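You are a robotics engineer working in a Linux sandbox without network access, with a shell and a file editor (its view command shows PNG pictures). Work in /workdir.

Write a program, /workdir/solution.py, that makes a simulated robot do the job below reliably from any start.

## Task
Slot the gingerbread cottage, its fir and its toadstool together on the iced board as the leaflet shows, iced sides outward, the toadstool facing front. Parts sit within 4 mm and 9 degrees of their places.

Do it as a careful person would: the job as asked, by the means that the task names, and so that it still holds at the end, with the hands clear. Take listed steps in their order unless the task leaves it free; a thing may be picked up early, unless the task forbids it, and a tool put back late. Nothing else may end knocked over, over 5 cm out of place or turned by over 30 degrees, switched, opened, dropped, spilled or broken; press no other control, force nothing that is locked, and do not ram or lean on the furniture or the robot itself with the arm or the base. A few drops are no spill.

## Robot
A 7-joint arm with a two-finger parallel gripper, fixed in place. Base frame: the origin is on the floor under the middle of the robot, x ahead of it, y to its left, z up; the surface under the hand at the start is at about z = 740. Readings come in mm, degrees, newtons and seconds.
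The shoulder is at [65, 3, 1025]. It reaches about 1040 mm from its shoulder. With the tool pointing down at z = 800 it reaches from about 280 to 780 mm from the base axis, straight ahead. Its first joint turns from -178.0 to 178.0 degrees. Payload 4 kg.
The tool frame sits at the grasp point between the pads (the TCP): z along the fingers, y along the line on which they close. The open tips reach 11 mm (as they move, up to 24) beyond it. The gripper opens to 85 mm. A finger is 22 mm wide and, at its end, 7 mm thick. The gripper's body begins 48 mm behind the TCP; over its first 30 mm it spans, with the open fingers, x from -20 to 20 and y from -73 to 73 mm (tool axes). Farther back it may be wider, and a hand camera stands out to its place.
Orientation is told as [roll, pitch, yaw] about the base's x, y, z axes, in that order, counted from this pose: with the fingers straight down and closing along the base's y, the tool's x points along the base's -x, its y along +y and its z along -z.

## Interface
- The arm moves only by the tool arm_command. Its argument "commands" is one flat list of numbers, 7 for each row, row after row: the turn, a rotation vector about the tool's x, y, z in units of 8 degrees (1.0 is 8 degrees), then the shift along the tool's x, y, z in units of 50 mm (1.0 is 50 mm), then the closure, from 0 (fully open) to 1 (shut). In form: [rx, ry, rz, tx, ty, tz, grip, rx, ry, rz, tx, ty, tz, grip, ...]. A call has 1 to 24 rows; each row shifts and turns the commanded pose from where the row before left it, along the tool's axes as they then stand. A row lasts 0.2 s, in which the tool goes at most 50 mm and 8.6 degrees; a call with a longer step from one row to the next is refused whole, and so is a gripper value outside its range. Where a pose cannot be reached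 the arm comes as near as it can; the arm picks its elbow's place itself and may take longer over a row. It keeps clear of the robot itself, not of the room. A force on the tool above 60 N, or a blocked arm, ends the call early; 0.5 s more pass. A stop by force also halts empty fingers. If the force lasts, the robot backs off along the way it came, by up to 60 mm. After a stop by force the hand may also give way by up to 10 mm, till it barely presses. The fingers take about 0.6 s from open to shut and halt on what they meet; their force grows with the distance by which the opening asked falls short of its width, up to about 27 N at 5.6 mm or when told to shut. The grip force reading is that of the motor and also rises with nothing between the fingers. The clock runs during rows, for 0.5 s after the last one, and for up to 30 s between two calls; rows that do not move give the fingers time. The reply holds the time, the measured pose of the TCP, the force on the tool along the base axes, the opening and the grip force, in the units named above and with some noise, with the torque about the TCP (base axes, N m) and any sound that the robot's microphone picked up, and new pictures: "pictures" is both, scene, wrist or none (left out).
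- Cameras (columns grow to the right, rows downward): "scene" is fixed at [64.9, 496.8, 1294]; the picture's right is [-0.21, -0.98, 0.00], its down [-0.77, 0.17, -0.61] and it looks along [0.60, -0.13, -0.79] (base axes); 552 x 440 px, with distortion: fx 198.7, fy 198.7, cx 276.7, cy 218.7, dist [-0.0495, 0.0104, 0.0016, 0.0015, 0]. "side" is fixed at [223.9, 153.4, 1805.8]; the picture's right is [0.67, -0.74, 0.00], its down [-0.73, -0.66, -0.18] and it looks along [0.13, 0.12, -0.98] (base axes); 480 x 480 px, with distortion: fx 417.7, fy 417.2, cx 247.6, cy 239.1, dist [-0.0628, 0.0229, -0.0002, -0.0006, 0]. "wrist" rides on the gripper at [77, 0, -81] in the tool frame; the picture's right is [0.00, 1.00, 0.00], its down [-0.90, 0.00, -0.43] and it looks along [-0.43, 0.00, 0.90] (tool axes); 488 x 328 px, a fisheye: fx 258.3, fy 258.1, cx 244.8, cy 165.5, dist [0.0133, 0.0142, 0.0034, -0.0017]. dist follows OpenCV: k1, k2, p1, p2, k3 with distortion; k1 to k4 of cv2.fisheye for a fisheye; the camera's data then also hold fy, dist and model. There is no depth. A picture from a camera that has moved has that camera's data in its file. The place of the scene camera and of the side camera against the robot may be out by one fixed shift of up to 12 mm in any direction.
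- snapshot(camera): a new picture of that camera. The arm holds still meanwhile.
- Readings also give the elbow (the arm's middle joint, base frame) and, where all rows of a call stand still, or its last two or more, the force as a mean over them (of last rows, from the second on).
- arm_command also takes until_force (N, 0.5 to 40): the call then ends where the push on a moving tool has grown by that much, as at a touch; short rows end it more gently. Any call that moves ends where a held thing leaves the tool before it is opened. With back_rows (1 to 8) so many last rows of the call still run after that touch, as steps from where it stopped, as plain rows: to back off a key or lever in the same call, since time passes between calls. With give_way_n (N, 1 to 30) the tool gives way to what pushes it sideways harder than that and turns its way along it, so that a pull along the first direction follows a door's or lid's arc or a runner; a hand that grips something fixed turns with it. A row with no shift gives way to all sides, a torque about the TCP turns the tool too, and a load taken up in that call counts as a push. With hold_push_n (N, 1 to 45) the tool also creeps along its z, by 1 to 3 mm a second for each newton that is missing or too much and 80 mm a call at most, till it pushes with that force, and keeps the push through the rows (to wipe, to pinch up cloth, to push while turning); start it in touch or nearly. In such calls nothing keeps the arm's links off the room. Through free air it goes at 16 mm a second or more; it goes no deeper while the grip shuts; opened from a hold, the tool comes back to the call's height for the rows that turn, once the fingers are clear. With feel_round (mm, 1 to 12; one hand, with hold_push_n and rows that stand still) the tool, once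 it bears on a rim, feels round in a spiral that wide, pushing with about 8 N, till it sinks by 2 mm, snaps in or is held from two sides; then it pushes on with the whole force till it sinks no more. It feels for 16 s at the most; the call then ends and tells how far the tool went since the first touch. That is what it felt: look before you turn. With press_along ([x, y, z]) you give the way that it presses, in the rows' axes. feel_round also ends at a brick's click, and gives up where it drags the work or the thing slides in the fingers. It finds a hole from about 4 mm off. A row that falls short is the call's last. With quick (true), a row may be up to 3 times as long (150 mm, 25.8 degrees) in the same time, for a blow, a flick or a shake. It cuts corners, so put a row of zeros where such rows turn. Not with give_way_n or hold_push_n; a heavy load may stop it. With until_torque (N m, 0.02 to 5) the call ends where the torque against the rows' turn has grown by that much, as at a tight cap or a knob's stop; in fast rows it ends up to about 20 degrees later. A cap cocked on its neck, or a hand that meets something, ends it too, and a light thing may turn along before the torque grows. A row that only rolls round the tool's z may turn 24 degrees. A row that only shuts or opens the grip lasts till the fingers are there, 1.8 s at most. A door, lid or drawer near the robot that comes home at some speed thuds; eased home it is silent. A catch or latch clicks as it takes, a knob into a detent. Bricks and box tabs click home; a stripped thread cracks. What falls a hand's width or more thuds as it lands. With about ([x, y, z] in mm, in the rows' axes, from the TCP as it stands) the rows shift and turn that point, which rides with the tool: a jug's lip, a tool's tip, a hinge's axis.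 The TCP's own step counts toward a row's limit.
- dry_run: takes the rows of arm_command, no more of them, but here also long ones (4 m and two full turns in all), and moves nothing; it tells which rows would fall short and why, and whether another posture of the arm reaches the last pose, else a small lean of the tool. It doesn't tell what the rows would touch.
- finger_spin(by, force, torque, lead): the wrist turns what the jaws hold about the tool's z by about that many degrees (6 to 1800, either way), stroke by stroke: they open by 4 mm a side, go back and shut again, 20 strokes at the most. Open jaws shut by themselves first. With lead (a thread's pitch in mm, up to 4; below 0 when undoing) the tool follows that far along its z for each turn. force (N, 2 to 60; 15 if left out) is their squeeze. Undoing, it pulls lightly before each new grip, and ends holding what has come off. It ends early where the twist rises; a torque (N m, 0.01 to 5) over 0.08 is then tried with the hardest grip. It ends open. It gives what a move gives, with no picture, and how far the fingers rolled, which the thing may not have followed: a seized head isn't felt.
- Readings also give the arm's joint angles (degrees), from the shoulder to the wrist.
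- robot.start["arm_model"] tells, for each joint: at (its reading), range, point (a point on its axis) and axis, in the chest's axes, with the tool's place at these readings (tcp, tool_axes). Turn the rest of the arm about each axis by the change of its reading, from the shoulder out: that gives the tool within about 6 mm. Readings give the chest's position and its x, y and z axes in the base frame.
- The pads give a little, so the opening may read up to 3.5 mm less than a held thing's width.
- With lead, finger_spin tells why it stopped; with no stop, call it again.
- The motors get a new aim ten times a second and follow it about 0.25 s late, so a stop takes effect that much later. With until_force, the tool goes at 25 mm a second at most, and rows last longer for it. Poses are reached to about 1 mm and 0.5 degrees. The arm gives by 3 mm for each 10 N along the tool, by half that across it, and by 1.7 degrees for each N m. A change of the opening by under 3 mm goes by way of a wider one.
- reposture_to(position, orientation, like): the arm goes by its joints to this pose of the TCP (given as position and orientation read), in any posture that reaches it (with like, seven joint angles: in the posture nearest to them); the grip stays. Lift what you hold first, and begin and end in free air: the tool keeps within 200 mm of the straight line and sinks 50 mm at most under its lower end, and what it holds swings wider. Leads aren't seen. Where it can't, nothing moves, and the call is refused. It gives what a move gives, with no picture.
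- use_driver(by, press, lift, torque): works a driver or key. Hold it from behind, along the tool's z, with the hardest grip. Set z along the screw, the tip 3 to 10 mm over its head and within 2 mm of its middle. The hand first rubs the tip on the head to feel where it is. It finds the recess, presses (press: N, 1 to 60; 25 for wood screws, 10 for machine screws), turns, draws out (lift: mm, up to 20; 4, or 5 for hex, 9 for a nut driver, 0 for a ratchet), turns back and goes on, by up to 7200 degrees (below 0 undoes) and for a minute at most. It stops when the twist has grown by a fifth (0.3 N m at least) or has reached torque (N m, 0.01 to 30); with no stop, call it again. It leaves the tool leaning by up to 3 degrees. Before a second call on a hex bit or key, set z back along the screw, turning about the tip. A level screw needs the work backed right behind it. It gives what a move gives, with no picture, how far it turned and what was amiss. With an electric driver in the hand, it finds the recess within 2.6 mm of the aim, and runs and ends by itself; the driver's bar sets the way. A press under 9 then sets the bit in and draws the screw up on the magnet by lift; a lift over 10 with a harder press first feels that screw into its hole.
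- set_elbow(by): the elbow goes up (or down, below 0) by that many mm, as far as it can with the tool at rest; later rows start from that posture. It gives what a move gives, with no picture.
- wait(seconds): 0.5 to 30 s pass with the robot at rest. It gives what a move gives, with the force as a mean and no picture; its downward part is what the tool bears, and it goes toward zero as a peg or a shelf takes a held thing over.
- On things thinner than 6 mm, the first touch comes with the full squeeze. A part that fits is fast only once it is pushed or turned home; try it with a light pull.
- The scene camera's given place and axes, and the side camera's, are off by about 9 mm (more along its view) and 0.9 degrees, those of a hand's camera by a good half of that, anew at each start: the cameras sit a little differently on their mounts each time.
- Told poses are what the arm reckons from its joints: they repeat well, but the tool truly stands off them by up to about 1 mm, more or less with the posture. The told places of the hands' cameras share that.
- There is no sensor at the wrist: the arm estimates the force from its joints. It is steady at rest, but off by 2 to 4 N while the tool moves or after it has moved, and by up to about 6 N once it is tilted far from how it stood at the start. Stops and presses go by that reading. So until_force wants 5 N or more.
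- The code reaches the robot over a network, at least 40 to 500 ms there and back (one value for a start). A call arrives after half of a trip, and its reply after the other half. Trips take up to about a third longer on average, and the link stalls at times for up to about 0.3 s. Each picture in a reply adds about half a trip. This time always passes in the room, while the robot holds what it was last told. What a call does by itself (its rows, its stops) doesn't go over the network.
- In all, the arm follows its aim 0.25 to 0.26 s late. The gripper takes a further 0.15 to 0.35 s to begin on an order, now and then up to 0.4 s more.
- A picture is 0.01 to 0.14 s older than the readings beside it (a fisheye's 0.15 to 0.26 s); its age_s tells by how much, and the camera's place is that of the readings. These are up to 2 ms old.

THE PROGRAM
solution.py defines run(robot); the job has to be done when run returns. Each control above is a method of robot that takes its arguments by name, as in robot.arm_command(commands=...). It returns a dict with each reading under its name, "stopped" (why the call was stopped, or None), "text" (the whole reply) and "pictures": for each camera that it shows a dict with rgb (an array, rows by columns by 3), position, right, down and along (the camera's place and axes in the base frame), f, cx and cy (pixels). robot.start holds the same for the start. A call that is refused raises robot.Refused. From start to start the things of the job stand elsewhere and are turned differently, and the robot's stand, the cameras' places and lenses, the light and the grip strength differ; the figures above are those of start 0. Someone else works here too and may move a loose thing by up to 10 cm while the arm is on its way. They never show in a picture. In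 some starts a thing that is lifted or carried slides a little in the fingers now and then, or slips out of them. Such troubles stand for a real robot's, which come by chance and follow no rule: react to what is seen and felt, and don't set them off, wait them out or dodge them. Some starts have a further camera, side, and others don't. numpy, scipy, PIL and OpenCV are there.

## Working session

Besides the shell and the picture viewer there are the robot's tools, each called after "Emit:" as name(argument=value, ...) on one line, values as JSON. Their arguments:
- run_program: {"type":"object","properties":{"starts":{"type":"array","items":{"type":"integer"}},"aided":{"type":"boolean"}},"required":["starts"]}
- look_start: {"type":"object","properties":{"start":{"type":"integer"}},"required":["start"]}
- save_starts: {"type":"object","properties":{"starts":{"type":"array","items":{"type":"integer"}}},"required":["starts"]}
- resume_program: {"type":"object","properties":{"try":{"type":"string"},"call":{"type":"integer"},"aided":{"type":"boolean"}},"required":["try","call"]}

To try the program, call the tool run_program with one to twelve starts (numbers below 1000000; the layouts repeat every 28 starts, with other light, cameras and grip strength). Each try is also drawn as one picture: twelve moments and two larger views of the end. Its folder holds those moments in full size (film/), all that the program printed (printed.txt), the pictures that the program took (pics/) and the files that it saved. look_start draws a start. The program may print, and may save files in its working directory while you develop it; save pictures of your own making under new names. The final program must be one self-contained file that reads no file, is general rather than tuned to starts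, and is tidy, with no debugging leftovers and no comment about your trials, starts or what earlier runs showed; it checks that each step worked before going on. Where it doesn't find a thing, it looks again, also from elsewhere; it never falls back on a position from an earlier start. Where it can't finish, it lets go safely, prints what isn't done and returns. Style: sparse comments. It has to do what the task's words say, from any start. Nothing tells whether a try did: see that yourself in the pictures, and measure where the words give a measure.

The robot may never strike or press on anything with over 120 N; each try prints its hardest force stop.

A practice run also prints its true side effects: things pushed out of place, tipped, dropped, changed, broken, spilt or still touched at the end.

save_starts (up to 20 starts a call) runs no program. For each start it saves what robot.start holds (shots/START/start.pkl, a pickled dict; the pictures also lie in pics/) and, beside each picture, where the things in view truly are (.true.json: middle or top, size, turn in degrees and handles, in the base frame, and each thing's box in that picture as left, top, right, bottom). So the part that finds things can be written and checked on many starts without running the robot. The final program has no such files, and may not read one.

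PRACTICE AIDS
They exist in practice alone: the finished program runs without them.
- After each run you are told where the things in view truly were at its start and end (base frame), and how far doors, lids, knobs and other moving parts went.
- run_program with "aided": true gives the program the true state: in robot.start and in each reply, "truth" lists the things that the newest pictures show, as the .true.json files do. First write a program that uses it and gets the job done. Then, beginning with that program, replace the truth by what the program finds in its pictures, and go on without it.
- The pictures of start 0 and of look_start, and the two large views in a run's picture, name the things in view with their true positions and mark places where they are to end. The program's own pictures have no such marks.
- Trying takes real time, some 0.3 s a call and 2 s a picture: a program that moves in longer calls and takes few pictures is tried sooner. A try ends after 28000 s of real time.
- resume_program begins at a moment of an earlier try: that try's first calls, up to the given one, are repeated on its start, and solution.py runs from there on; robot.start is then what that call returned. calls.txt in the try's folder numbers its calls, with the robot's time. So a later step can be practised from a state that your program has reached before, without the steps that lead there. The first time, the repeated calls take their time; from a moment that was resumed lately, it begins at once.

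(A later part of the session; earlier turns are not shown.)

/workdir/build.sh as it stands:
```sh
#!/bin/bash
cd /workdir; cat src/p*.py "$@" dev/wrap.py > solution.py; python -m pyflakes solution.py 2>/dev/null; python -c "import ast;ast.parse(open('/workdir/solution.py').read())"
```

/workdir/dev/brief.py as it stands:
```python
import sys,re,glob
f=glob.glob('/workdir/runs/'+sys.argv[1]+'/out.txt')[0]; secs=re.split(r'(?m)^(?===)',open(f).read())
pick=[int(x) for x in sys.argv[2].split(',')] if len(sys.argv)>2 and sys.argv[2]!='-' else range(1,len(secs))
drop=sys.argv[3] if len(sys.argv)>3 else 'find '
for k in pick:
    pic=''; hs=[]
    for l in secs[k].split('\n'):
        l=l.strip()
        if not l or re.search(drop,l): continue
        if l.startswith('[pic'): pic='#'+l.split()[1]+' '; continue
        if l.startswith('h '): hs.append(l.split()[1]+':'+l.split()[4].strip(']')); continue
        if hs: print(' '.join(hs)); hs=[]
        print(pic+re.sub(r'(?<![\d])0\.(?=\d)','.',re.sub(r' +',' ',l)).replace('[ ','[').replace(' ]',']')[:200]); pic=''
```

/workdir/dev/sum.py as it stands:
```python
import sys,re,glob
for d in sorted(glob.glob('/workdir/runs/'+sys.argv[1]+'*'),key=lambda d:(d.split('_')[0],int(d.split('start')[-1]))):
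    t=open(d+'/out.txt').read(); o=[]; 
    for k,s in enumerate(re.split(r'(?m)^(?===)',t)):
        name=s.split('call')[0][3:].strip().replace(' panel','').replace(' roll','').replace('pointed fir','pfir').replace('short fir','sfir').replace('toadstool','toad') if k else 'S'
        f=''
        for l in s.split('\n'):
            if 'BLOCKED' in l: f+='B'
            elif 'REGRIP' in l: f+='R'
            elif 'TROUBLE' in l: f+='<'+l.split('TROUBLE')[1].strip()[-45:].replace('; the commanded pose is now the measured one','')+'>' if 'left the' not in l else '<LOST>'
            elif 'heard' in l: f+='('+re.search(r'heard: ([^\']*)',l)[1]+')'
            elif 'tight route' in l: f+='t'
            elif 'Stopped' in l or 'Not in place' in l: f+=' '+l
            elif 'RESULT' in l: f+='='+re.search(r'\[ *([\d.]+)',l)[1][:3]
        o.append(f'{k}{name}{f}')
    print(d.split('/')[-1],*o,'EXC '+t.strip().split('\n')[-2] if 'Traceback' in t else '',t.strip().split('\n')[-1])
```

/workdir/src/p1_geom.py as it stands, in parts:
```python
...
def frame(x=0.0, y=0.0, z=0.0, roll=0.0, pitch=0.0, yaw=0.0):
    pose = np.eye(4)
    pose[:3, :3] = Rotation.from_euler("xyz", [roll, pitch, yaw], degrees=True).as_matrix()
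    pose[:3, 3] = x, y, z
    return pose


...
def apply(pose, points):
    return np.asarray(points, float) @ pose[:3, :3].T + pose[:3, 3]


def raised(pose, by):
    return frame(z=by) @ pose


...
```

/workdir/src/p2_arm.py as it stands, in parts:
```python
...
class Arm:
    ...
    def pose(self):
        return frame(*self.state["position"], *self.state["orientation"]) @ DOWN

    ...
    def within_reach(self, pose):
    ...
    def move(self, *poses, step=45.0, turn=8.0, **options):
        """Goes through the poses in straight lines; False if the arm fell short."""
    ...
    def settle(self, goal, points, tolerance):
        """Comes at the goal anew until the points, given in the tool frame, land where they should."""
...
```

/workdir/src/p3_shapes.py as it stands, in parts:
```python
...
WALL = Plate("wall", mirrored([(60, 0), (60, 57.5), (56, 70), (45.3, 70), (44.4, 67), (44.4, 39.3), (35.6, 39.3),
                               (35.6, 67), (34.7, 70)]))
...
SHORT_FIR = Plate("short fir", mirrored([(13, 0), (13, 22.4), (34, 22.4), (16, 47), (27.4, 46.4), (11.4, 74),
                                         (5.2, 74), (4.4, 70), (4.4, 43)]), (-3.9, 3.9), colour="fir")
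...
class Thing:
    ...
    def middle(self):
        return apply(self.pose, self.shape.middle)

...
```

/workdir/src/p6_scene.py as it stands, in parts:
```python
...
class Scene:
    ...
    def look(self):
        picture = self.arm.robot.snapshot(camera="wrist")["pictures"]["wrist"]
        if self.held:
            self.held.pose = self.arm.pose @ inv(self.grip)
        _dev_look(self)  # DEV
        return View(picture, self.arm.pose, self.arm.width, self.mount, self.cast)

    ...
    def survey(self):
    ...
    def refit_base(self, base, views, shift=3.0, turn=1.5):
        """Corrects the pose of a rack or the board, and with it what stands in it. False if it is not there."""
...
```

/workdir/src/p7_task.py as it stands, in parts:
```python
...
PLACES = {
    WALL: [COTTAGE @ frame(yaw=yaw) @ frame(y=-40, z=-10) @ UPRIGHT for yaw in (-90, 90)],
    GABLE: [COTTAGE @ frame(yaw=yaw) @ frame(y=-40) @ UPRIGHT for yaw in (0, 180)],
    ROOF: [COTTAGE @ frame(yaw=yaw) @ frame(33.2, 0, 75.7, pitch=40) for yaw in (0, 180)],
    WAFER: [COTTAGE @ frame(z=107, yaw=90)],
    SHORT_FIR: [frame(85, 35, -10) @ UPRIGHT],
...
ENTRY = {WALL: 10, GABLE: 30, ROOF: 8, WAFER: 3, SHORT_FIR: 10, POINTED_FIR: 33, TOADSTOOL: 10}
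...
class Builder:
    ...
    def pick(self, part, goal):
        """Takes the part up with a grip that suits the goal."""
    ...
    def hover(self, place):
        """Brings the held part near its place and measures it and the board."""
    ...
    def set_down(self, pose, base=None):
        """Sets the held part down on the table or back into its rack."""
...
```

Emit:
run_program(starts=[78,59,77,68,84,86,87,89])

```text
start 78: the program ran to its end; ended at 688 s after 400 calls; force stops 0; side effects: none; picture: runs/026_start78/film.png
truly, at the start (base frame, mm): iced cottage board middle [373.0, 500.0, 748.0], turned -117.0 degrees; gingerbread wall middle [155.0, 626.0, 785.0], turned -26.0 degrees; gingerbread gable middle [199.0, 716.0, 799.0], turned -26.0 degrees; gingerbread roof panel middle [446.0, 255.0, 751.0], turned -164.0 degrees; gingerbread wall middle [177.0, 671.0, 785.0], turned -26.0 degrees; gingerbread gable middle [221.0, 761.0, 799.0], turned -26.0 degrees; gingerbread roof panel middle [560.0, 357.0, 751.0], turned -65.0 degrees; wafer roll middle [491.0, 465.0, 746.0], turned 49.0 degrees; toadstool biscuit middle [640.0, 258.0, 779.0], turned -43.0 degrees; short fir biscuit middle [674.0, 295.0, 787.0], turned -43.0 degrees; pointed fir biscuit middle [708.0, 332.0, 795.0], turned -43.0 degrees
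truly, at the end (base frame, mm): iced cottage board middle [373.0, 500.0, 748.0], turned -117.0 degrees; gingerbread wall middle [411.0, 577.0, 781.0], turned 153.0 degrees; gingerbread gable middle [429.0, 523.0, 805.0], turned 63.0 degrees; gingerbread roof panel middle [375.0, 507.0, 838.0], turned -116.0 degrees; gingerbread wall middle [375.0, 505.0, 781.0], turned -27.0 degrees; gingerbread gable middle [357.0, 559.0, 806.0], turned -117.0 degrees; gingerbread roof panel middle [411.0, 574.0, 838.0], turned 64.0 degrees; wafer roll middle [394.0, 540.0, 863.0], turned 154.0 degrees; toadstool biscuit middle [290.0, 448.0, 775.0], turned -116.0 degrees; short fir biscuit middle [365.0, 409.0, 783.0], turned 63.0 degrees; pointed fir biscuit middle [365.0, 409.0, 801.0], turned -27.0 degrees; cottage leaflet middle [549.0, 704.0, 873.0], turned -45.0 degrees; long biscuit rack middle [188.0, 693.0, 750.0], turned -26.0 degrees

start 59: the program ran to its end; ended at 944 s after 655 calls; force stops 0; side effects: none; picture: runs/026_start59/film.png
truly, at the start (base frame, mm): iced cottage board middle [384.0, 381.0, 748.0], turned 120.0 degrees; gingerbread wall middle [130.0, 458.0, 785.0], turned -26.0 degrees; gingerbread gable middle [174.0, 548.0, 799.0], turned -26.0 degrees; gingerbread roof panel middle [504.0, 166.0, 751.0], turned -22.0 degrees; gingerbread wall middle [152.0, 503.0, 785.0], turned -26.0 degrees; gingerbread gable middle [196.0, 593.0, 799.0], turned -26.0 degrees; gingerbread roof panel middle [625.0, 292.0, 751.0], turned -23.0 degrees; wafer roll middle [452.0, 290.0, 762.0], turned -133.0 degrees; toadstool biscuit middle [709.0, 190.0, 779.0], turned -39.0 degrees; short fir biscuit middle [740.0, 229.0, 787.0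], turned -39.0 degrees; pointed fir biscuit middle [772.0, 268.0, 795.0], turned -39.0 degrees; long biscuit rack middle [163.0, 526.0, 750.0], turned -26.0 degrees
truly, at the end (base frame, mm): iced cottage board middle [384.0, 381.0, 748.0], turned 120.0 degrees; gingerbread wall middle [426.0, 308.0, 781.0], turned 31.0 degrees; gingerbread gable middle [441.0, 363.0, 805.0], turned 121.0 degrees; gingerbread roof panel middle [388.0, 376.0, 838.0], turned 121.0 degrees; gingerbread wall middle [386.0, 377.0, 781.0], turned -150.0 degrees; gingerbread gable middle [372.0, 322.0, 805.0], turned -60.0 degrees; gingerbread roof panel middle [425.0, 309.0, 838.0], turned -59.0 degrees; wafer roll middle [409.0, 344.0, 863.0], turned -149.0 degrees; toadstool biscuit middle [384.0, 480.0, 775.0], turned 120.0 degrees; short fir biscuit middle [311.0, 438.0, 783.0], turned 120.0 degrees; pointed fir biscuit middle [310.0, 438.0, 801.0], turned 30.0 degrees; cottage leaflet middle [534.0, 617.0, 873.0], turned -50.0 degrees; long biscuit rack middle [163.0, 526.0, 750.0], turned -26.0 degrees

start 77: the program ran to its end; ended at 1258 s after 838 calls; force stops 0; side effects: none; picture: runs/026_start77/film.png
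truly, at the start (base frame, mm): iced cottage board middle [300.0, 430.0, 748.0], turned 131.0 degrees; gingerbread wall middle [39.0, 539.0, 785.0], turned -48.0 degrees; gingerbread gable middle [113.0, 606.0, 799.0], turned -48.0 degrees; gingerbread roof panel middle [453.0, 166.0, 751.0], turned -48.0 degrees; gingerbread wall middle [76.0, 573.0, 785.0], turned -48.0 degrees; gingerbread gable middle [150.0, 640.0, 799.0], turned -48.0 degrees; gingerbread roof panel middle [714.0, 367.0, 751.0], turned -169.0 degrees; wafer roll middle [372.0, 494.0, 760.0], turned -127.0 degrees; toadstool biscuit middle [591.0, 86.0, 779.0], turned -40.0 degrees; short fir biscuit middle [622.0, 124.0, 787.0], turned -40.0 degrees; pointed fir biscuit middle [654.0, 163.0, 795.0], turned -40.0 degrees; long biscuit rack middle [94.0, 589.0, 750.0], turned -48.0 degrees; cottage leaflet middle [513.0, 598.0, 873.0], turned -45.0 degrees
truly, at the end (base frame, mm): iced cottage board middle [300.0, 430.0, 748.0], turned 131.0 degrees; gingerbread wall middle [304.0, 427.0, 781.0], turned -139.0 degrees; gingerbread gable middle [360.0, 423.0, 805.0], turned 132.0 degrees; gingerbread roof panel middle [304.0, 425.0, 838.0], turned 131.0 degrees; gingerbread wall middle [357.0, 367.0, 781.0], turned 41.0 degrees; gingerbread gable middle [300.0, 370.0, 805.0], turned -49.0 degrees; gingerbread roof panel middle [354.0, 367.0, 838.0], turned 131.0 degrees; wafer roll middle [330.0, 397.0, 863.0], turned -139.0 degrees; toadstool biscuit middle [281.0, 527.0, 775.0], turned 131.0 degrees; short fir biscuit middle [218.0, 471.0, 783.0], turned 131.0 degrees; pointed fir biscuit middle [218.0, 471.0, 801.0], turned 41.0 degrees; long biscuit rack middle [94.0, 589.0, 750.0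], turned -48.0 degrees; cottage leaflet middle [513.0, 598.0, 873.0], turned -45.0 degrees

start 68: the program ran to its end; ended at 1120 s after 651 calls; force stops 0; side effects: none; picture: runs/026_start68/film.png
truly, at the start (base frame, mm): iced cottage board middle [409.0, 425.0, 748.0], turned 60.0 degrees; gingerbread wall middle [213.0, 600.0, 785.0], turned -15.0 degrees; gingerbread gable middle [239.0, 696.0, 799.0], turned -15.0 degrees; gingerbread roof panel middle [521.0, 249.0, 751.0], turned -41.0 degrees; gingerbread wall middle [226.0, 648.0, 785.0], turned -15.0 degrees; gingerbread gable middle [252.0, 745.0, 799.0], turned -15.0 degrees; gingerbread roof panel middle [609.0, 361.0, 751.0], turned -45.0 degrees; wafer roll middle [784.0, 276.0, 746.0], turned 172.0 degrees; toadstool biscuit middle [669.0, 140.0, 779.0], turned -35.0 degrees; short fir biscuit middle [698.0, 181.0, 787.0], turned -35.0 degrees; pointed fir biscuit middle [726.0, 222.0, 795.0], turned -35.0 degrees; upper fountain column middle [790.0, -66.0, 779.0], turned -45.0 degrees; short biscuit rack middle [683.0, 161.0, 750.0], turned -35.0 degrees; lower fountain column middle [839.0, -136.0, 787.0], turned -45.0 degrees; fountain auger middle [914.0, -197.0, 827.0], turned -45.0 degrees
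truly, at the end (base frame, mm): iced cottage board middle [409.0, 425.0, 748.0], turned 60.0 degrees; gingerbread wall middle [366.0, 352.0, 781.0], turned -30.0 degrees; gingerbread gable middle [422.0, 367.0, 805.0], turned 60.0 degrees; gingerbread roof panel middle [407.0, 419.0, 838.0], turned 60.0 degrees; gingerbread wall middle [406.0, 422.0, 781.0], turned 150.0 degrees; gingerbread gable middle [352.0, 407.0, 805.0], turned -120.0 degrees; gingerbread roof panel middle [368.0, 354.0, 838.0], turned -120.0 degrees; wafer roll middle [387.0, 387.0, 863.0], turned 150.0 degrees; toadstool biscuit middle [495.0, 474.0, 775.0], turned 60.0 degrees; short fir biscuit middle [421.0, 517.0, 783.0], turned 60.0 degrees; pointed fir biscuit middle [421.0, 517.0, 801.0], turned -30.0 degrees; cottage leaflet middle [601.0, 624.0, 873.0], turned -46.0 degrees; long biscuit rack middle [232.0, 672.0, 750.0], turned -15.0 degrees

start 84: the program ran to its end; ended at 815 s after 560 calls; force stops 0; side effects: none; picture: runs/026_start84/film.png
truly, at the start (base frame, mm): iced cottage board middle [338.0, 379.0, 748.0], turned 125.0 degrees; gingerbread wall middle [61.0, 431.0, 785.0], turned -37.0 degrees; gingerbread gable middle [122.0, 511.0, 799.0], turned -37.0 degrees; gingerbread roof panel middle [448.0, 199.0, 751.0], turned -36.0 degrees; gingerbread wall middle [91.0, 471.0, 785.0], turned -37.0 degrees; gingerbread gable middle [152.0, 551.0, 799.0], turned -37.0 degrees; gingerbread roof panel middle [569.0, 288.0, 751.0], turned -41.0 degrees; wafer roll middle [560.0, 80.0, 746.0], turned 67.0 degrees; toadstool biscuit middle [682.0, 96.0, 779.0], turned -61.0 degrees; short fir biscuit middle [725.0, 121.0, 787.0], turned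 -61.0 degrees; pointed fir biscuit middle [769.0, 145.0, 795.0], turned -61.0 degrees; long biscuit rack middle [107.0, 491.0, 750.0], turned -37.0 degrees; cottage leaflet middle [549.0, 563.0, 873.0], turned -45.0 degrees
truly, at the end (base frame, mm): iced cottage board middle [338.0, 379.0, 748.0], turned 125.0 degrees; gingerbread wall middle [341.0, 375.0, 781.0], turned -145.0 degrees; gingerbread gable middle [397.0, 366.0, 805.0], turned 125.0 degrees; gingerbread roof panel middle [342.0, 373.0, 838.0], turned 125.0 degrees; gingerbread wall middle [387.0, 310.0, 781.0], turned 35.0 degrees; gingerbread gable middle [332.0, 320.0, 805.0], turned -55.0 degrees; gingerbread roof panel middle [386.0, 311.0, 838.0], turned -55.0 degrees; wafer roll middle [364.0, 343.0, 863.0], turned 35.0 degrees; toadstool biscuit middle [329.0, 478.0, 775.0], turned 125.0 degrees; short fir biscuit middle [260.0, 429.0, 783.0], turned 125.0 degrees; pointed fir biscuit middle [260.0, 429.0, 801.0], turned 35.0 degrees; long biscuit rack middle [107.0, 491.0, 750.0], turned -37.0 degrees; cottage leaflet middle [549.0, 563.0, 873.0], turned -45.0 degrees

start 86: the program ran to its end; ended at 709 s after 480 calls; force stops 0; side effects: none; picture: runs/026_start86/film.png
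truly, at the start (base frame, mm): iced cottage board middle [298.0, 551.0, 748.0], turned 123.0 degrees; gingerbread wall middle [45.0, 675.0, 785.0], turned -49.0 degrees; gingerbread gable middle [121.0, 740.0, 799.0], turned -49.0 degrees; gingerbread roof panel middle [363.0, 284.0, 751.0], turned 46.0 degrees; gingerbread wall middle [83.0, 708.0, 785.0], turned -49.0 degrees; gingerbread gable middle [159.0, 773.0, 799.0], turned -49.0 degrees; gingerbread roof panel middle [455.0, 356.0, 751.0], turned 65.0 degrees; wafer roll middle [468.0, 107.0, 746.0], turned 0.0 degrees; toadstool biscuit middle [541.0, 241.0, 779.0], turned -55.0 degrees; short fir biscuit middle [581.0, 270.0, 787.0], turned -55.0 degrees; pointed fir biscuit middle [622.0, 299.0, 795.0], turned -55.0 degrees; long biscuit rack middle [102.0, 724.0, 750.0], turned -49.0 degrees
truly, at the end (base frame, mm): iced cottage board middle [298.0, 551.0, 748.0], turned 123.0 degrees; gingerbread wall middle [301.0, 547.0, 781.0], turned -147.0 degrees; gingerbread gable middle [355.0, 535.0, 805.0], turned 123.0 degrees; gingerbread roof panel middle [343.0, 482.0, 838.0], turned 123.0 degrees; gingerbread wall middle [344.0, 480.0, 781.0], turned 33.0 degrees; gingerbread gable middle [289.0, 492.0, 805.0], turned -57.0 degrees; gingerbread roof panel middle [302.0, 546.0, 838.0], turned 123.0 degrees; wafer roll middle [322.0, 513.0, 863.0], turned 33.0 degrees; toadstool biscuit middle [294.0, 650.0, 775.0], turned 123.0 degrees; short fir biscuit middle [223.0, 604.0, 783.0], turned -57.0 degrees; pointed fir biscuit middle [224.0, 604.0, 801.0], turned -148.0 degrees; cottage leaflet middle [478.0, 704.0, 873.0], turned -45.0 degrees; long biscuit rack middle [102.0, 724.0, 750.0],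 turned -49.0 degrees

start 87: the program ran to its end; ended at 791 s after 461 calls; force stops 0; side effects: none; picture: runs/026_start87/film.png
truly, at the start (base frame, mm): iced cottage board middle [384.0, 381.0, 748.0], turned 120.0 degrees; gingerbread wall middle [130.0, 458.0, 785.0], turned -26.0 degrees; gingerbread gable middle [174.0, 548.0, 799.0], turned -26.0 degrees; gingerbread roof panel middle [504.0, 166.0, 751.0], turned -22.0 degrees; gingerbread wall middle [152.0, 503.0, 785.0], turned -26.0 degrees; gingerbread gable middle [196.0, 593.0, 799.0], turned -26.0 degrees; gingerbread roof panel middle [625.0, 292.0, 751.0], turned -23.0 degrees; wafer roll middle [452.0, 290.0, 762.0], turned -133.0 degrees; toadstool biscuit middle [709.0, 190.0, 779.0], turned -39.0 degrees; short fir biscuit middle [740.0, 229.0, 787.0], turned -39.0 degrees; pointed fir biscuit middle [772.0, 268.0, 795.0], turned -39.0 degrees; upper fountain column middle [754.0, -101.0, 779.0], turned -45.0 degrees; lower fountain column middle [804.0, -172.0, 787.0], turned -45.0 degrees; short biscuit rack middle [725.0, 209.0, 750.0], turned -39.0 degrees; fountain auger middle [878.0, -232.0, 827.0], turned -45.0 degrees
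truly, at the end (base frame, mm): iced cottage board middle [384.0, 381.0, 748.0], turned 120.0 degrees; gingerbread wall middle [426.0, 308.0, 781.0], turned 30.0 degrees; gingerbread gable middle [371.0, 322.0, 805.0], turned -60.0 degrees; gingerbread roof panel middle [425.0, 310.0, 838.0], turned -60.0 degrees; gingerbread wall middle [386.0, 377.0, 781.0], turned -150.0 degrees; gingerbread gable middle [440.0, 363.0, 805.0], turned 120.0 degrees; gingerbread roof panel middle [387.0, 376.0, 838.0], turned 120.0 degrees; wafer roll middle [407.0, 343.0, 863.0], turned -150.0 degrees; toadstool biscuit middle [384.0, 480.0, 775.0], turned 120.0 degrees; short fir biscuit middle [311.0, 437.0, 783.0], turned 120.0 degrees; pointed fir biscuit middle [310.0, 438.0, 801.0], turned 30.0 degrees; cottage leaflet middle [534.0, 617.0, 873.0], turned -50.0 degrees; long biscuit rack middle [163.0, 526.0, 750.0], turned -26.0 degrees

start 89: the program ran to its end; ended at 694 s after 453 calls; force stops 0; side effects: none; picture: runs/026_start89/film.png
truly, at the start (base frame, mm): iced cottage board middle [254.0, 455.0, 748.0], turned 40.0 degrees; gingerbread wall middle [96.0, 554.0, 785.0], turned -13.0 degrees; gingerbread gable middle [118.0, 651.0, 799.0], turned -13.0 degrees; gingerbread roof panel middle [311.0, 264.0, 751.0], turned -24.0 degrees; gingerbread wall middle [107.0, 602.0, 785.0], turned -13.0 degrees; gingerbread gable middle [129.0, 700.0, 799.0], turned -13.0 degrees; gingerbread roof panel middle [454.0, 342.0, 751.0], turned 37.0 degrees; wafer roll middle [535.0, 76.0, 746.0], turned -120.0 degrees; toadstool biscuit middle [525.0, 164.0, 779.0], turned -45.0 degrees; short fir biscuit middle [560.0, 199.0, 787.0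], turned -45.0 degrees; pointed fir biscuit middle [595.0, 235.0, 795.0], turned -45.0 degrees; cottage leaflet middle [461.0, 606.0, 873.0], turned -44.0 degrees; long biscuit rack middle [112.0, 627.0, 750.0], turned -13.0 degrees
truly, at the end (base frame, mm): iced cottage board middle [254.0, 455.0, 748.0], turned 40.0 degrees; gingerbread wall middle [190.0, 400.0, 781.0], turned -50.0 degrees; gingerbread gable middle [246.0, 395.0, 805.0], turned 40.0 degrees; gingerbread roof panel middle [192.0, 402.0, 838.0], turned -140.0 degrees; gingerbread wall middle [251.0, 452.0, 781.0], turned 130.0 degrees; gingerbread gable middle [194.0, 457.0, 805.0], turned -140.0 degrees; gingerbread roof panel middle [249.0, 452.0, 838.0], turned 40.0 degrees; wafer roll middle [219.0, 428.0, 863.0], turned -50.0 degrees; toadstool biscuit middle [352.0, 472.0, 775.0], turned 40.0 degrees; short fir biscuit middle [297.0, 537.0, 783.0], turned 41.0 degrees; pointed fir biscuit middle [297.0, 537.0, 801.0], turned 130.0 degrees; long biscuit rack middle [112.0, 627.0, 750.0], turned -13.0 degrees; cottage leaflet middle [461.0, 606.0, 873.0], turned -44.0 degrees
```

```bash
cd /workdir; python dev/sum.py 026; cat runs/026_start78/printed.txt | head; grep -h "resistance" runs/026*/out.txt | awk '{print $2}' | sort -n | uniq -c | tr '\n' ' ' | tr -s ' '
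```

```text
026_start59 0S 1aside 2wall=0.2 3wall=0.6 4gable=0.9 5gable=0.8 6roof=1.4 7roof=0.5 8wafer=2.4 9sfirBRBRBRBR=0.8 10pfir=0.2 11toadBRBRBRBRBRRBRB<the toadstool does not go into its place> 12toad=1.2 13inspect=0.6=0.6=0.6=1.0=1.3=0.4=2.4=0.8=0.7=1.1  cpu 51 pics 172
026_start68 0S 1wallBRBRBRBRBRBRB<the wall does not go into its place> 2wallBR=0.1 3wall=0.6 4gable=0.9 5gable=0.3 6roof<LOST> 7roof=1.1 8roof=0.8 9wafer=1.3 10sfirBR=0.6 11pfir=0.5 12toad=0.7 13inspect=0.8=0.7=0.9=0.7=0.9=1.3=0.7=0.6=0.7=0.8  cpu 53 pics 164
026_start77 0S 1aside 2wall=0.8 3wall=0.8 4gable=0.6 5gable=0.8 6roof=0.6 7roof=0.6 8wafer=0.6 9sfirBRBRBRBRBRBR=1.5 10pfir=0.7 11toadBRBRBRBRBRBRB<the toadstool does not go into its place> 12toadBRBRBRBRBRBRB<the toadstool does not go into its place> 13toad=1.4 14inspect=0.7=0.8=0.9=0.9=1.6=0.6=1.1=0.9=0.5=1.4  cpu 54 pics 212
026_start78 0S 1wall=0.4 2wall=0.8 3gable=0.6 4gable=0.8 5roof=1.5 6roof=0.9 7wafer=0.2 8sfir=0.9 9pfir=0.9 10toad=0.9 11inspect=1.1=1.0=0.8=1.1=1.3=0.8=0.1=1.1=1.2=0.9  cpu 49 pics 118
026_start84 0S 1wall=0.3 2wall=0.4 3gable=0.2 4gable=0.3 5roof<the roof panel has moved> 6roof=0.8 7roof=0.3 8wafer=0.1 9sfirBRBRBRBR=0.5 10pfir=1.0 11toadBRBRBRBR=0.7 12inspect=0.8=0.7=0.2=0.4=1.0=1.3=0.1=0.6=1.3=0.9  cpu 50 pics 159
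026_start86 0S 1wall=0.3 2wall=0.1 3gable=0.5 4gable=0.3 5roof=0.7 6roof=0.2 7wafer=0.4 8sfirBRBRBRBR=0.8 9pfir=1. 10toad=1.0 11inspect=0.8=1.1=0.6=0.5=1.0=0.4=0.4=0.7=0.6=1.2  cpu 48 pics 137
026_start87 0S 1aside 2wall=0.1 3wall=0.4 4gable=0.5 5gable=0.8 6roof=0.3 7rooft=1.1 8wafer=0.5 9sfirBRBR=0.8 10pfir=0.3 11toadBR=0.8 12inspect=1.0=0.7=0.4=0.9=0.7=0.7=0.7=0.6=0.6=0.9  cpu 50 pics 138
026_start89 0S 1wallBRBRBR=0.1 2wall=0.3 3gable=0.8 4gable=0.8 5roof=1.1 6roof=0.6 7wafer=1.3 8sfir=0.3 9pfir=0.4 10toad=1.3 11inspect=0.7=0.4=0.9=0.7=1.1=1.3=1.8=0.8=0.7=1.0  cpu 46 pics 130
 1 -1.1 1 -1.0 2 -0.8 9 -0.7 7 -0.6 3 -0.5 4 -0.4 13 -0.3 10 -0.2 10 -0.1 13 -0.0 10 0.0 7 0.1 6 0.2 12 0.3 4 0.4 11 0.5 5 0.6 2 0.7 3 0.8 2 0.9 2 1.0 2 1.1 5 1.2 2 1.3 1 1.4 1 1.5 2 1.6 1 1.7 1 2.0 5 2.1 1 2.2 4 2.5 3 2.7 1 2.8 2 2.9 1 3.0 3 3.1 1 3.2 4 3.3 2 3.4 5 3.5 3 3.7 2 3.8 1 3.9 2 4.0 1 4.1 3 4.2 1 4.3 1 5.0 1 5.3 
```

```bash
cd /workdir; D='find |base |squeeze|REGRIP|BLOCKED|refit|stayed (1|0.[5-9])'; python dev/brief.py 026_start68 1,2 "$D" | cut -c1-100 | paste -sd' ' | sed 's/resistance/\nRES/g' | cut -c1-260; python dev/brief.py 026_start77 2,3,9,11 "$D" | cut -c1-100 | paste -sd' ' | sed 's/resistance/\nRES/g' | cut -c1-260;  python dev/brief.py 026_start84 9,11 "$D" | cut -c1-100 | paste -sd' ' | sed 's/resistance/\nRES/g' | cut -c1-260
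```

```text
== wall call 46 #22 plan .0 pick [76. 619. 822. -91. -0. 0.] put [49. 466. 818. -79. -0. 0.] #23 settle 1 [.18 -.36 .63] #25 gauge .82 [-.2 .28 .05 0. -.01 0.] 6.9 5.0 #26 settle 13 [0. -.4 .29] 
RES 4.3 [.45 -1.2 -2.35] #28 gauge .88 [-.9 .03 .08 -0. .01 0.] 6.9 3.5 #29 gauge .88 [-.05 .05 .07 -0. 0. -0.] 6.9 3.5 #30 settle 8 [.16 -.23 -.31] 
RES 2.5 [.52 -.77 -1.1] #32 gauge .88 [-.17 -.05 .08 -0. -0. -0.] 6.9 5.2 #33 gauge .86 [-.05 .05 .06 0. -0. -0.] 6.9 5.1 #34 settle 5 [-.04 -.12 -.36] 
RES 3.9 [.22 -1.23 -2.55] #36 gauge .84 [-.02 -.05 .1 -0. .01 0.] 6.9 3.3 #37 gauge .89 [-.07 .04 .06 0. 0. -0.] 6.9 3.4 #38 settle 2 [.09 -.12 .48] 
RES 2.5 [.48 -.59 -1.16] #40 gauge .9 [.22 -.06 .1 -0. -.01 0.] 6.9 5.1 #41 gauge .91 [-.05 .03 .08 0. -.01 -0.] 6.9 5.0 #42 settle 8 [-.08 .2 .22] 
RES 4.0 [.37 -.59 -2.49] #44 gauge .88 [-.01 -.04 .08 0. -.01 -0.] 6.9 3.5 #45 gauge .87 [-.07 .06 .08 0. -.01 0.] 6.9 3.9 #46 settle 8 [-.4 .08 .27] 
RES 2.9 [.16 -1.26 -1.45] #48 gauge .87 [-.45 -.07 .1 0. -0. -0.] 6.9 5.2 #49 gauge .88 [-.11 .06 .06 -0. -.01 0.] 6.9 4.9 #50 settle 11 [-.04 -.24 -.28] 
RES 5.0 [.1 -1.13 -2.77] TROUBLE the wall does not go into its place settle 1 [-.21 .25 -.39] == wall call 234 #52 plan .0 pick [76. 619. 822. 89. 0. 0.] put [49. 466. 818. 101. -0. 0.] #53 settle 1 [-.12 .4 -.76] #55 gauge .93 [.08 -.01 .12 0. 0. -0.] 6.9 2.6
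RES 3.1 [-.25 .75 -1.67] #58 gauge .87 [-.22 .05 .07 0. .01 0.] 6.9 4.3 #59 gauge .91 [0. -.04 .11 0. .01 -0.] 6.9 4.8 #60 settle 13 [.61 .09 -.46] 
RES -.7 [.36 .05 -.15] #61 
RES -.7 [.23 -.09 .45] #64 RESULT wall [.18 .25] [-.03 -.1 -.14 .02 -.24 .06]
== wall call 73 #28 plan .0 pick [92. 539. 823. 40. -0. 0.] put [60. 491. 819. -19. 0. -0.] #29 settle 3 [.33 .46 -.09] #31 gauge .89 [-.07 -.24 .04 -0. .01 0.] 6.9 3.5 #32 settle 14 [.49 -.18 -.82] 
RES .3 [.09 -.03 -.2] #33 
RES .3 [.24 .11 -.2] #36 RESULT wall [.8 .4] [-.7 -.27 .61 -.39 .07 -.09] == wall call 119 #38 plan 3.0 pick [88. 573. 823. -136. 0. 0.] put [51. 471. 819. -10. -0. -0.] #39 settle 0 [-.5 -.51 .54] #41 gauge .9 [-.21 -.02 .02 0. -0. -0.] 6.9 3.8 #42 settle 6 [
RES -.1 [.39 -.29 -0.] #43 
RES .3 [.4 -0. -.2] #46 RESULT wall [.84 .27] [.9 -.27 .08 .17 .08 .2] == short fir call 302 #92 plan 2.0 pick [13. 575. 823. -52. -0. -0.] put [72. 496. 819. 60. -0. -0.] #93 settle 0 [-.78 -.36 -.3] #95 gauge .76 [-.16 0. -.03 -0. -.01 -0.] 6.9 2.7 #96 settl
RES 2.1 [.31 .75 -1.08] #98 gauge .83 [-.27 0. .01 -0. -0. 0.] 6.9 3.7 #99 gauge .8 [0. 0. .03 -0. -0. 0.] 6.9 4.1 #100 settle 1 [-.03 .05 -.11] 
RES 2.5 [.71 .82 -.9] #102 gauge .81 [-.24 -0. .02 0. -0. 0.] 6.9 4.1 #103 gauge .76 [0. -0. .01 0. -0. -0.] 6.9 3.8 #104 settle 1 [.23 -.01 .35] 
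RES 3.3 [.54 .95 -1.57] #106 gauge .77 [.02 0. .01 0. -0. 0.] 6.9 3.8 #107 gauge .81 [.01 0. .03 -0. -0. -0.] 6.9 3.9 #108 settle 2 [.09 .17 .36] 
RES 2.5 [.58 1.26 -1.36] #110 gauge .79 [-.32 0. .01 0. -0. -0.] 6.9 3.6 #111 gauge .78 [-.02 0. .02 0. -0. -0.] 6.9 4.4 #112 settle 7 [-.4 .14 .33] 
RES 3.7 [.05 1.51 -1.99] #114 gauge .84 [-.97 0. .01 0. -0. 0.] 6.9 3.6 #115 gauge .81 [.01 0. .03 0. -.01 0.] 6.9 3.8 #116 settle 14 [-.23 .08 -.44] 
RES 3.3 [-.28 .67 -1.92] #118 gauge .83 [1.18 0. .02 0. -0. 0.] 6.9 4.6 #119 gauge .83 [-.03 -0. .02 -0. -.01 -0.] 6.9 4.1 #120 settle 2 [-.13 .05 -.11] 
RES -.0 [.29 .2 .03] #121 
RES .1 [-.52 -.24 -.17] #124 RESULT short fir [1.57 .49] [-1.27 -.69 -.25 .29 .33 .21] == toadstool call 487 #136 plan .0 pick [9. 537. 805. -49. 0. -0.] put [67. 572. 803. 64. -0. -0.] #137 settle 0 [.16 .19 -.37] #139 gauge .54 [-.03 0. -0. 0. -0. -0.] 6.9 2
RES .3 [.51 .51 -.21] #141 
RES -.3 [.14 .18 .19] #142 stayed .45 SLID #144 gauge .68 [-.23 0. 0. 0. -0. -0.] 6.9 3.2 #145 gauge .69 [-.03 0. -0. -0. -0. -0.] 6.9 3.5 #146 settle 2 [-.2 -.04 .06] 
RES -.2 [-.11 .16 .44] #147 
RES .5 [.12 .51 -.25] #148 stayed .46 SLID #150 gauge .71 [.27 -0. .01 -0. -0. -0.] 6.9 3.8 #151 gauge .76 [0. 0. .02 -0. -0. 0.] 6.9 3.8 #152 settle 3 [-.28 .15 .18] 
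RES 3.1 [.44 .91 -1.95] #154 gauge .76 [-.36 -0. .01 0. -0. 0.] 6.9 4.1 #155 gauge .79 [-.05 0. -.01 0. -0. 0.] 6.9 4.2 #156 settle 8 [-.29 .05 .11] 
RES 3.1 [.27 .62 -2.] #158 gauge .67 [-.64 -0. 0. -0. -0. -0.] 6.9 3.6 #159 gauge .89 [0. 0. .02 -0. -0. -0.] 6.9 4.1 #160 settle 1 [.17 .03 .08] 
RES 3.5 [.5 1.37 -2.16] #162 gauge .64 [-.47 0. 0. 0. -0. -0.] 6.9 4.3 #163 gauge .78 [-.04 -0. -0. -0. -0. -0.] 6.9 4.3 #164 settle 1 [-.09 .04 .49] 
RES 3.7 [.68 .47 -2.01] #166 gauge .68 [-.83 -0. 0. -0. -0. -0.] 6.9 4.6 #167 gauge .85 [-.01 -0. .01 -0. -0. 0.] 6.9 4.2 #168 settle 1 [.22 -.09 -.22] 
RES 3.2 [.72 1.14 -2.11] TROUBLE the toadstool does not go into its place settle 2 [-.19 .26 .25]
== short fir call 290 #89 plan 1.5 pick [10. 676. 821. -71. 0. -0.] put [65. 473. 817. 60. -0. 0.] #90 settle 0 [-.6 -.51 -.29] #92 gauge .81 [-.07 0. -.01 0. -0. 0.] 6.9 2.0 #93 settle 2 [-.12 .12 -.18] 
RES 2.0 [-.31 .29 -.95] #95 gauge .83 [-.26 -0. 0. -0. -0. -0.] 6.9 2.4 #96 gauge .87 [-.01 0. .01 0. -0. -0.] 6.9 2.7 #97 settle 3 [-.17 .1 -.43] 
RES 1.3 [-.41 .52 -.6] #98 stayed .09 SLID #100 gauge .86 [.29 0. -0. -0. -0. 0.] 6.9 2.9 #101 gauge .88 [-0. 0. .01 -0. -0. -0.] 6.9 2.9 #102 settle 11 [.18 -.19 -.24] 
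RES 1.1 [.22 .21 -.86] #103 stayed .15 SLID #105 gauge .83 [.03 0. .02 -0. -0. 0.] 6.9 2.5 #106 gauge .88 [-.01 0. .02 0. -.01 0.] 6.9 3.0 #107 settle 3 [.19 -.12 -.14] 
RES 2.1 [-.05 .31 -1.09] #109 gauge .83 [-.31 -0. .01 -0. -0. -0.] 6.9 2.6 #110 gauge .82 [-.01 -0. .01 0. -0. -0.] 6.9 2.3 #111 settle 3 [-.15 .05 .54] 
RES -.7 [-.22 -.13 .59] #112 
RES -.2 [-.01 .27 .09] #115 RESULT short fir [.56 .39] [.13 -.27 .33 .24 .09 .29] == toadstool call 437 #127 plan .0 pick [9. 628. 803. -70. 0. -1.] put [61. 548. 800. 65. -0. -0.] #128 settle 0 [.19 .5 -.21] #130 gauge .53 [-.09 0. -.02 -0. -0. -0.] 6.9 2.3 #
RES -.6 [.51 .07 .74] #132 
RES -.5 [.2 -.02 .15] #133 stayed .42 SLID #135 gauge .63 [-.46 0. 0. 0. -0. -0.] 6.9 2.7 #136 gauge .6 [-.03 -0. -.01 -0. -0. 0.] 6.9 2.5 #137 settle 8 [.32 .05 -.27] 
RES 1.7 [.96 .69 -.97] #138 
RES -.6 [.57 .23 .64] #139 stayed .21 SLID #141 gauge .61 [.41 -0. 0. -0. -0. -0.] 6.9 3.0 #142 gauge .67 [.09 -0. .01 -0. .01 -0.] 6.9 2.8 #143 settle 2 [-.05 .16 .39] 
RES 2.1 [.3 .77 -1.16] #145 gauge .61 [.41 -0. 0. 0. -0. -0.] 6.9 2.5 #146 gauge .67 [.12 -0. .02 0. .01 -0.] 6.9 2.9 #147 settle 2 [.1 .09 -.57] 
RES 2.7 [.58 .74 -1.74] #149 gauge .62 [.33 -0. 0. -0. -.01 -0.] 6.9 2.8 #150 gauge .66 [0. -0. -.02 -0. 0. -0.] 6.9 3.6 #151 settle 1 [.06 .12 -.04] 
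RES -.2 [.07 -.28 .3] #152 
RES .0 [-.02 .02 .3] #155 RESULT toadstool [.7 .89] [-.05 -.67 .43 -.78 .02 -.42]
```

```bash
cd /workdir; cat > dev/e_peck.py <<'E'


def _put(self, place):
    arm, scene, part = self.arm, self.scene, self.scene.held
    entry = ENTRY[part.shape]
    foot = part.shape.samples[0][part.shape.samples[0][:, 1] < 1]
    for mode in ('slow', 'two', 'zig.7', 'zig1.1'):
        self.hover(place)
        seat = scene.board.pose @ place @ scene.grip
        arm.move(arm.within_reach(raised(seat, entry + 45)), *[raised(seat, entry + 6)] * 3, step=12)
        self.reference = scene.look()
        scene.refit_base(scene.board, [self.reference], 1.5, 0.7)
        res = []
        for across in (0, .3, -.3, .6, -.6, 0, .3, -.3, .6, -.6, .9, -.9, 1.2, -1.2):
            seat = scene.board.pose @ place @ scene.grip @ frame(y=across)
            arm.settle(raised(seat, entry + 1.5), apply(inv(scene.grip), foot), 0.2)
            f = arm.state['ft_force'][2]
            end = raised(seat, entry - 2)
            if mode == 'slow': arm.move(end, end, end, step=0.4)
            elif mode == 'two': arm.move(end, end, end, step=2)
            else:
                a = float(mode[3:])
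                arm.move(*[raised(seat, entry + h) @ frame(y=a * [0, 1, 0, -1][i % 4]) for i, h in enumerate(np.linspace(1, -2, 21))], end, end)
            res.append((across, arm.pose[2, 3] - end[2, 3] + 0.35 * (arm.state['ft_force'][2] - f)))
            arm.move(raised(seat, entry + 6), step=3)
        print('MODE', part.shape.name, mode, ' '.join('%.1f:%s%.1f' % (a, '*' * int(s > 1.1), s) for a, s in sorted(res)), 'grip', arm.state['grip_force'])
        self.reference = None
        arm.move(arm.within_reach(raised(seat, entry + 45)), step=12)
    self.hover(place)
    self.set_down(self.origin.pose, self.origin.base)


def run(robot):
    b = Builder(robot); b.scene.survey()
    for shape in (WALL, SHORT_FIR):
        part = min((t for t in b.scene.things if t.shape is shape), key=lambda t: norm(t.middle[:2]))
        b.pick(part, b.scene.board.pose @ PLACES[shape][0])
        _put(b, PLACES[shape][0])
E
./build.sh dev/e_peck.py
```

```text
(no output)
```

Emit:
run_program(starts=[77,68])

```text
start 77: the program ran to its end; ended at 2190 s after 1226 calls; force stops 0; side effects: none; picture: runs/027_start77/film.png
truly, at the start (base frame, mm): iced cottage board middle [300.0, 430.0, 748.0], turned 131.0 degrees; gingerbread wall middle [39.0, 539.0, 785.0], turned -48.0 degrees; gingerbread gable middle [113.0, 606.0, 799.0], turned -48.0 degrees; gingerbread roof panel middle [453.0, 166.0, 751.0], turned -48.0 degrees; gingerbread wall middle [76.0, 573.0, 785.0], turned -48.0 degrees; gingerbread gable middle [150.0, 640.0, 799.0], turned -48.0 degrees; gingerbread roof panel middle [714.0, 367.0, 751.0], turned -169.0 degrees; wafer roll middle [372.0, 494.0, 760.0], turned -127.0 degrees; toadstool biscuit middle [591.0, 86.0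, 779.0], turned -40.0 degrees; short fir biscuit middle [622.0, 124.0, 787.0], turned -40.0 degrees; pointed fir biscuit middle [654.0, 163.0, 795.0], turned -40.0 degrees; long biscuit rack middle [94.0, 589.0, 750.0], turned -48.0 degrees; cottage leaflet middle [513.0, 598.0, 873.0], turned -45.0 degrees
truly, at the end (base frame, mm): iced cottage board middle [300.0, 430.0, 748.0], turned 131.0 degrees; gingerbread wall middle [39.0, 539.0, 785.0], turned -48.0 degrees; gingerbread gable middle [113.0, 606.0, 799.0], turned -48.0 degrees; gingerbread roof panel middle [453.0, 166.0, 751.0], turned -48.0 degrees; gingerbread wall middle [76.0, 573.0, 785.0], turned -48.0 degrees; gingerbread gable middle [150.0, 640.0, 799.0], turned -48.0 degrees; gingerbread roof panel middle [714.0, 367.0, 751.0], turned -169.0 degrees; wafer roll middle [372.0, 494.0, 760.0], turned -127.0 degrees; toadstool biscuit middle [591.0, 86.0, 779.0], turned -40.0 degrees; short fir biscuit middle [623.0, 124.0, 787.0], turned -39.0 degrees; pointed fir biscuit middle [654.0, 163.0, 795.0], turned -40.0 degrees; short biscuit rack middle [606.0, 105.0, 750.0], turned -40.0 degrees; upper fountain column middle [684.0, -101.0, 779.0], turned -45.0 degrees; lower fountain column middle [733.0, -172.0, 787.0], turned -45.0 degrees; fountain basin middle [875.0, -66.0, 760.0], turned -45.0 degrees

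start 68: the program ran to its end; ended at 2410 s after 1255 calls; force stops 0; side effects: none; picture: runs/027_start68/film.png
truly, at the start (base frame, mm): iced cottage board middle [409.0, 425.0, 748.0], turned 60.0 degrees; gingerbread wall middle [213.0, 600.0, 785.0], turned -15.0 degrees; gingerbread gable middle [239.0, 696.0, 799.0], turned -15.0 degrees; gingerbread roof panel middle [521.0, 249.0, 751.0], turned -41.0 degrees; gingerbread wall middle [226.0, 648.0, 785.0], turned -15.0 degrees; gingerbread gable middle [252.0, 745.0, 799.0], turned -15.0 degrees; gingerbread roof panel middle [609.0, 361.0, 751.0], turned -45.0 degrees; wafer roll middle [784.0, 276.0, 746.0], turned 172.0 degrees; toadstool biscuit middle [669.0, 140.0, 779.0], turned -35.0 degrees; short fir biscuit middle [698.0, 181.0, 787.0], turned -35.0 degrees; pointed fir biscuit middle [726.0, 222.0, 795.0], turned -35.0 degrees; upper fountain column middle [790.0, -66.0, 779.0], turned -45.0 degrees; short biscuit rack middle [683.0, 161.0, 750.0], turned -35.0 degrees; lower fountain column middle [839.0, -136.0, 787.0], turned -45.0 degrees; fountain auger middle [914.0, -197.0, 827.0], turned -45.0 degrees
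truly, at the end (base frame, mm): iced cottage board middle [409.0, 425.0, 748.0], turned 60.0 degrees; gingerbread wall middle [214.0, 600.0, 785.0], turned -15.0 degrees; gingerbread gable middle [239.0, 696.0, 799.0], turned -15.0 degrees; gingerbread roof panel middle [521.0, 249.0, 751.0], turned -41.0 degrees; gingerbread wall middle [226.0, 648.0, 785.0], turned -15.0 degrees; gingerbread gable middle [252.0, 745.0, 799.0], turned -15.0 degrees; gingerbread roof panel middle [609.0, 361.0, 751.0], turned -45.0 degrees; wafer roll middle [784.0, 276.0, 746.0], turned 172.0 degrees; toadstool biscuit middle [669.0, 140.0, 779.0], turned -35.0 degrees; short fir biscuit middle [698.0, 181.0, 787.0], turned -36.0 degrees; pointed fir biscuit middle [726.0, 222.0, 795.0], turned -35.0 degrees; short biscuit rack middle [683.0, 161.0, 750.0], turned -35.0 degrees; upper fountain column middle [790.0, -66.0, 779.0], turned -45.0 degrees; lower fountain column middle [839.0, -136.0, 787.0], turned -45.0 degrees; fountain basin middle [981.0, -30.0, 760.0], turned -45.0 degrees; fountain auger middle [914.0, -197.0, 827.0], turned -45.0 degrees
```

```bash
cd /workdir; grep -h -E "MODE|plan|Error|Trouble" runs/027*/out.txt
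```

```text
   plan 0.0 pick [ 76. 619. 823. -91.   0.   0.] put [ 49. 466. 818. -79.  -0.  -0.]
MODE wall slow -1.2:*2.4 -0.9:*3.1 -0.6:*3.5 -0.6:*3.7 -0.3:-0.6 -0.3:*3.0 0.0:-0.5 0.0:0.1 0.3:-0.3 0.3:-0.2 0.6:-0.4 0.6:-0.3 0.9:0.3 1.2:-0.4 grip 5.0
MODE wall two -1.2:*2.1 -0.9:*2.3 -0.6:*2.4 -0.6:*3.1 -0.3:0.1 -0.3:*2.8 0.0:-0.2 0.0:0.1 0.3:0.2 0.3:0.8 0.6:0.2 0.6:*2.3 0.9:0.8 1.2:*1.9 grip 3.5
MODE wall zig.7 -1.2:*1.3 -0.9:*2.4 -0.6:*2.7 -0.6:*2.9 -0.3:*1.5 -0.3:*2.0 0.0:*1.5 0.0:*2.3 0.3:*1.3 0.3:*1.7 0.6:0.9 0.6:*2.5 0.9:*2.3 1.2:*2.1 grip 4.8
MODE wall zig1.1 -1.2:*2.0 -0.9:*1.6 -0.6:*1.7 -0.6:*2.5 -0.3:*1.3 -0.3:*1.5 0.0:*2.1 0.0:*2.2 0.3:*1.8 0.3:*2.8 0.6:*1.6 0.6:*1.9 0.9:*1.4 1.2:*2.1 grip 3.6
   plan 2.1 pick [ 16. 662. 822. -51.  -0.  -1.] put [ 55. 630. 818.   5.  -0.   0.]
MODE short fir slow -1.2:*2.2 -0.9:-1.4 -0.6:-1.4 -0.6:-1.2 -0.3:-0.0 -0.3:0.6 0.0:-0.3 0.0:-0.3 0.3:*2.5 0.3:*4.0 0.6:*2.1 0.6:*2.9 0.9:*2.2 1.2:*1.9 grip 4.1
MODE short fir two -1.2:-0.8 -0.9:-0.1 -0.6:-1.1 -0.6:0.3 -0.3:-0.4 -0.3:0.1 0.0:0.0 0.0:0.6 0.3:*2.8 0.3:*2.9 0.6:*2.7 0.6:*3.0 0.9:*2.7 1.2:*3.5 grip 4.6
MODE short fir zig.7 -1.2:*2.4 -0.9:*2.4 -0.6:*1.1 -0.6:*1.2 -0.3:*2.1 -0.3:*2.6 0.0:*2.6 0.0:*3.5 0.3:*1.7 0.3:*2.1 0.6:*1.7 0.6:*2.0 0.9:*1.9 1.2:*2.4 grip 4.5
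MODE short fir zig1.1 -1.2:*1.2 -0.9:*1.9 -0.6:*1.4 -0.6:*2.8 -0.3:*2.4 -0.3:*2.6 0.0:*1.4 0.0:*1.6 0.3:*2.3 0.3:*2.4 0.6:*2.2 0.6:*2.9 0.9:*1.5 1.2:*1.8 grip 4.9
   plan 1.0 pick [  92.  539.  823. -140.   -0.   -0.] put [ 51. 471. 819. -10.   0.  -0.]
MODE wall slow -1.2:0.5 -0.9:0.4 -0.6:-0.4 -0.6:0.4 -0.3:-0.2 -0.3:-0.1 0.0:-0.1 0.0:0.9 0.3:0.0 0.3:0.9 0.6:0.5 0.6:*1.9 0.9:0.4 1.2:0.4 grip 2.1
MODE wall two -1.2:*2.0 -0.9:*2.2 -0.6:0.2 -0.6:*2.5 -0.3:0.3 -0.3:0.3 0.0:-0.2 0.0:-0.1 0.3:-0.3 0.3:0.1 0.6:*2.5 0.6:*2.5 0.9:*2.2 1.2:*2.2 grip 3.8
MODE wall zig.7 -1.2:*2.2 -0.9:*2.5 -0.6:*1.8 -0.6:*3.0 -0.3:*1.5 -0.3:*2.3 0.0:0.4 0.0:*2.4 0.3:*1.5 0.3:*1.6 0.6:*2.2 0.6:*2.2 0.9:*1.1 1.2:*2.6 grip 3.6
MODE wall zig1.1 -1.2:*2.2 -0.9:*2.2 -0.6:*2.2 -0.6:*2.3 -0.3:*1.7 -0.3:*2.2 0.0:*1.9 0.0:*2.4 0.3:*1.6 0.3:*2.2 0.6:*1.7 0.6:*1.9 0.9:*2.5 1.2:*2.1 grip 4.2
   plan 2.0 pick [ 13. 575. 823. -52.  -0.  -1.] put [ 71. 496. 819.  60.  -0.  -0.]
MODE short fir slow -1.2:0.5 -0.9:0.7 -0.6:-0.9 -0.6:0.7 -0.3:-0.1 -0.3:0.8 0.0:0.3 0.0:0.7 0.3:0.7 0.3:*1.6 0.6:0.5 0.6:1.0 0.9:0.6 1.2:0.3 grip 1.9
MODE short fir two -1.2:-0.2 -0.9:0.4 -0.6:-0.2 -0.6:0.0 -0.3:-0.5 -0.3:-0.1 0.0:-0.1 0.0:*2.7 0.3:*2.2 0.3:*2.7 0.6:*1.8 0.6:*2.0 0.9:*1.9 1.2:*1.7 grip 3.4
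MODE short fir zig.7 -1.2:*1.4 -0.9:*1.9 -0.6:*1.6 -0.6:*1.8 -0.3:*1.9 -0.3:*1.9 0.0:*1.3 0.0:*2.9 0.3:*2.7 0.3:*3.0 0.6:*1.9 0.6:*2.3 0.9:*2.1 1.2:*1.8 grip 3.5
MODE short fir zig1.1 -1.2:*2.3 -0.9:*1.5 -0.6:*2.3 -0.6:*2.8 -0.3:*2.1 -0.3:*2.3 0.0:*2.2 0.0:*2.6 0.3:*1.6 0.3:*2.3 0.6:*2.0 0.6:*2.1 0.9:*1.8 1.2:*1.8 grip 3.9
```

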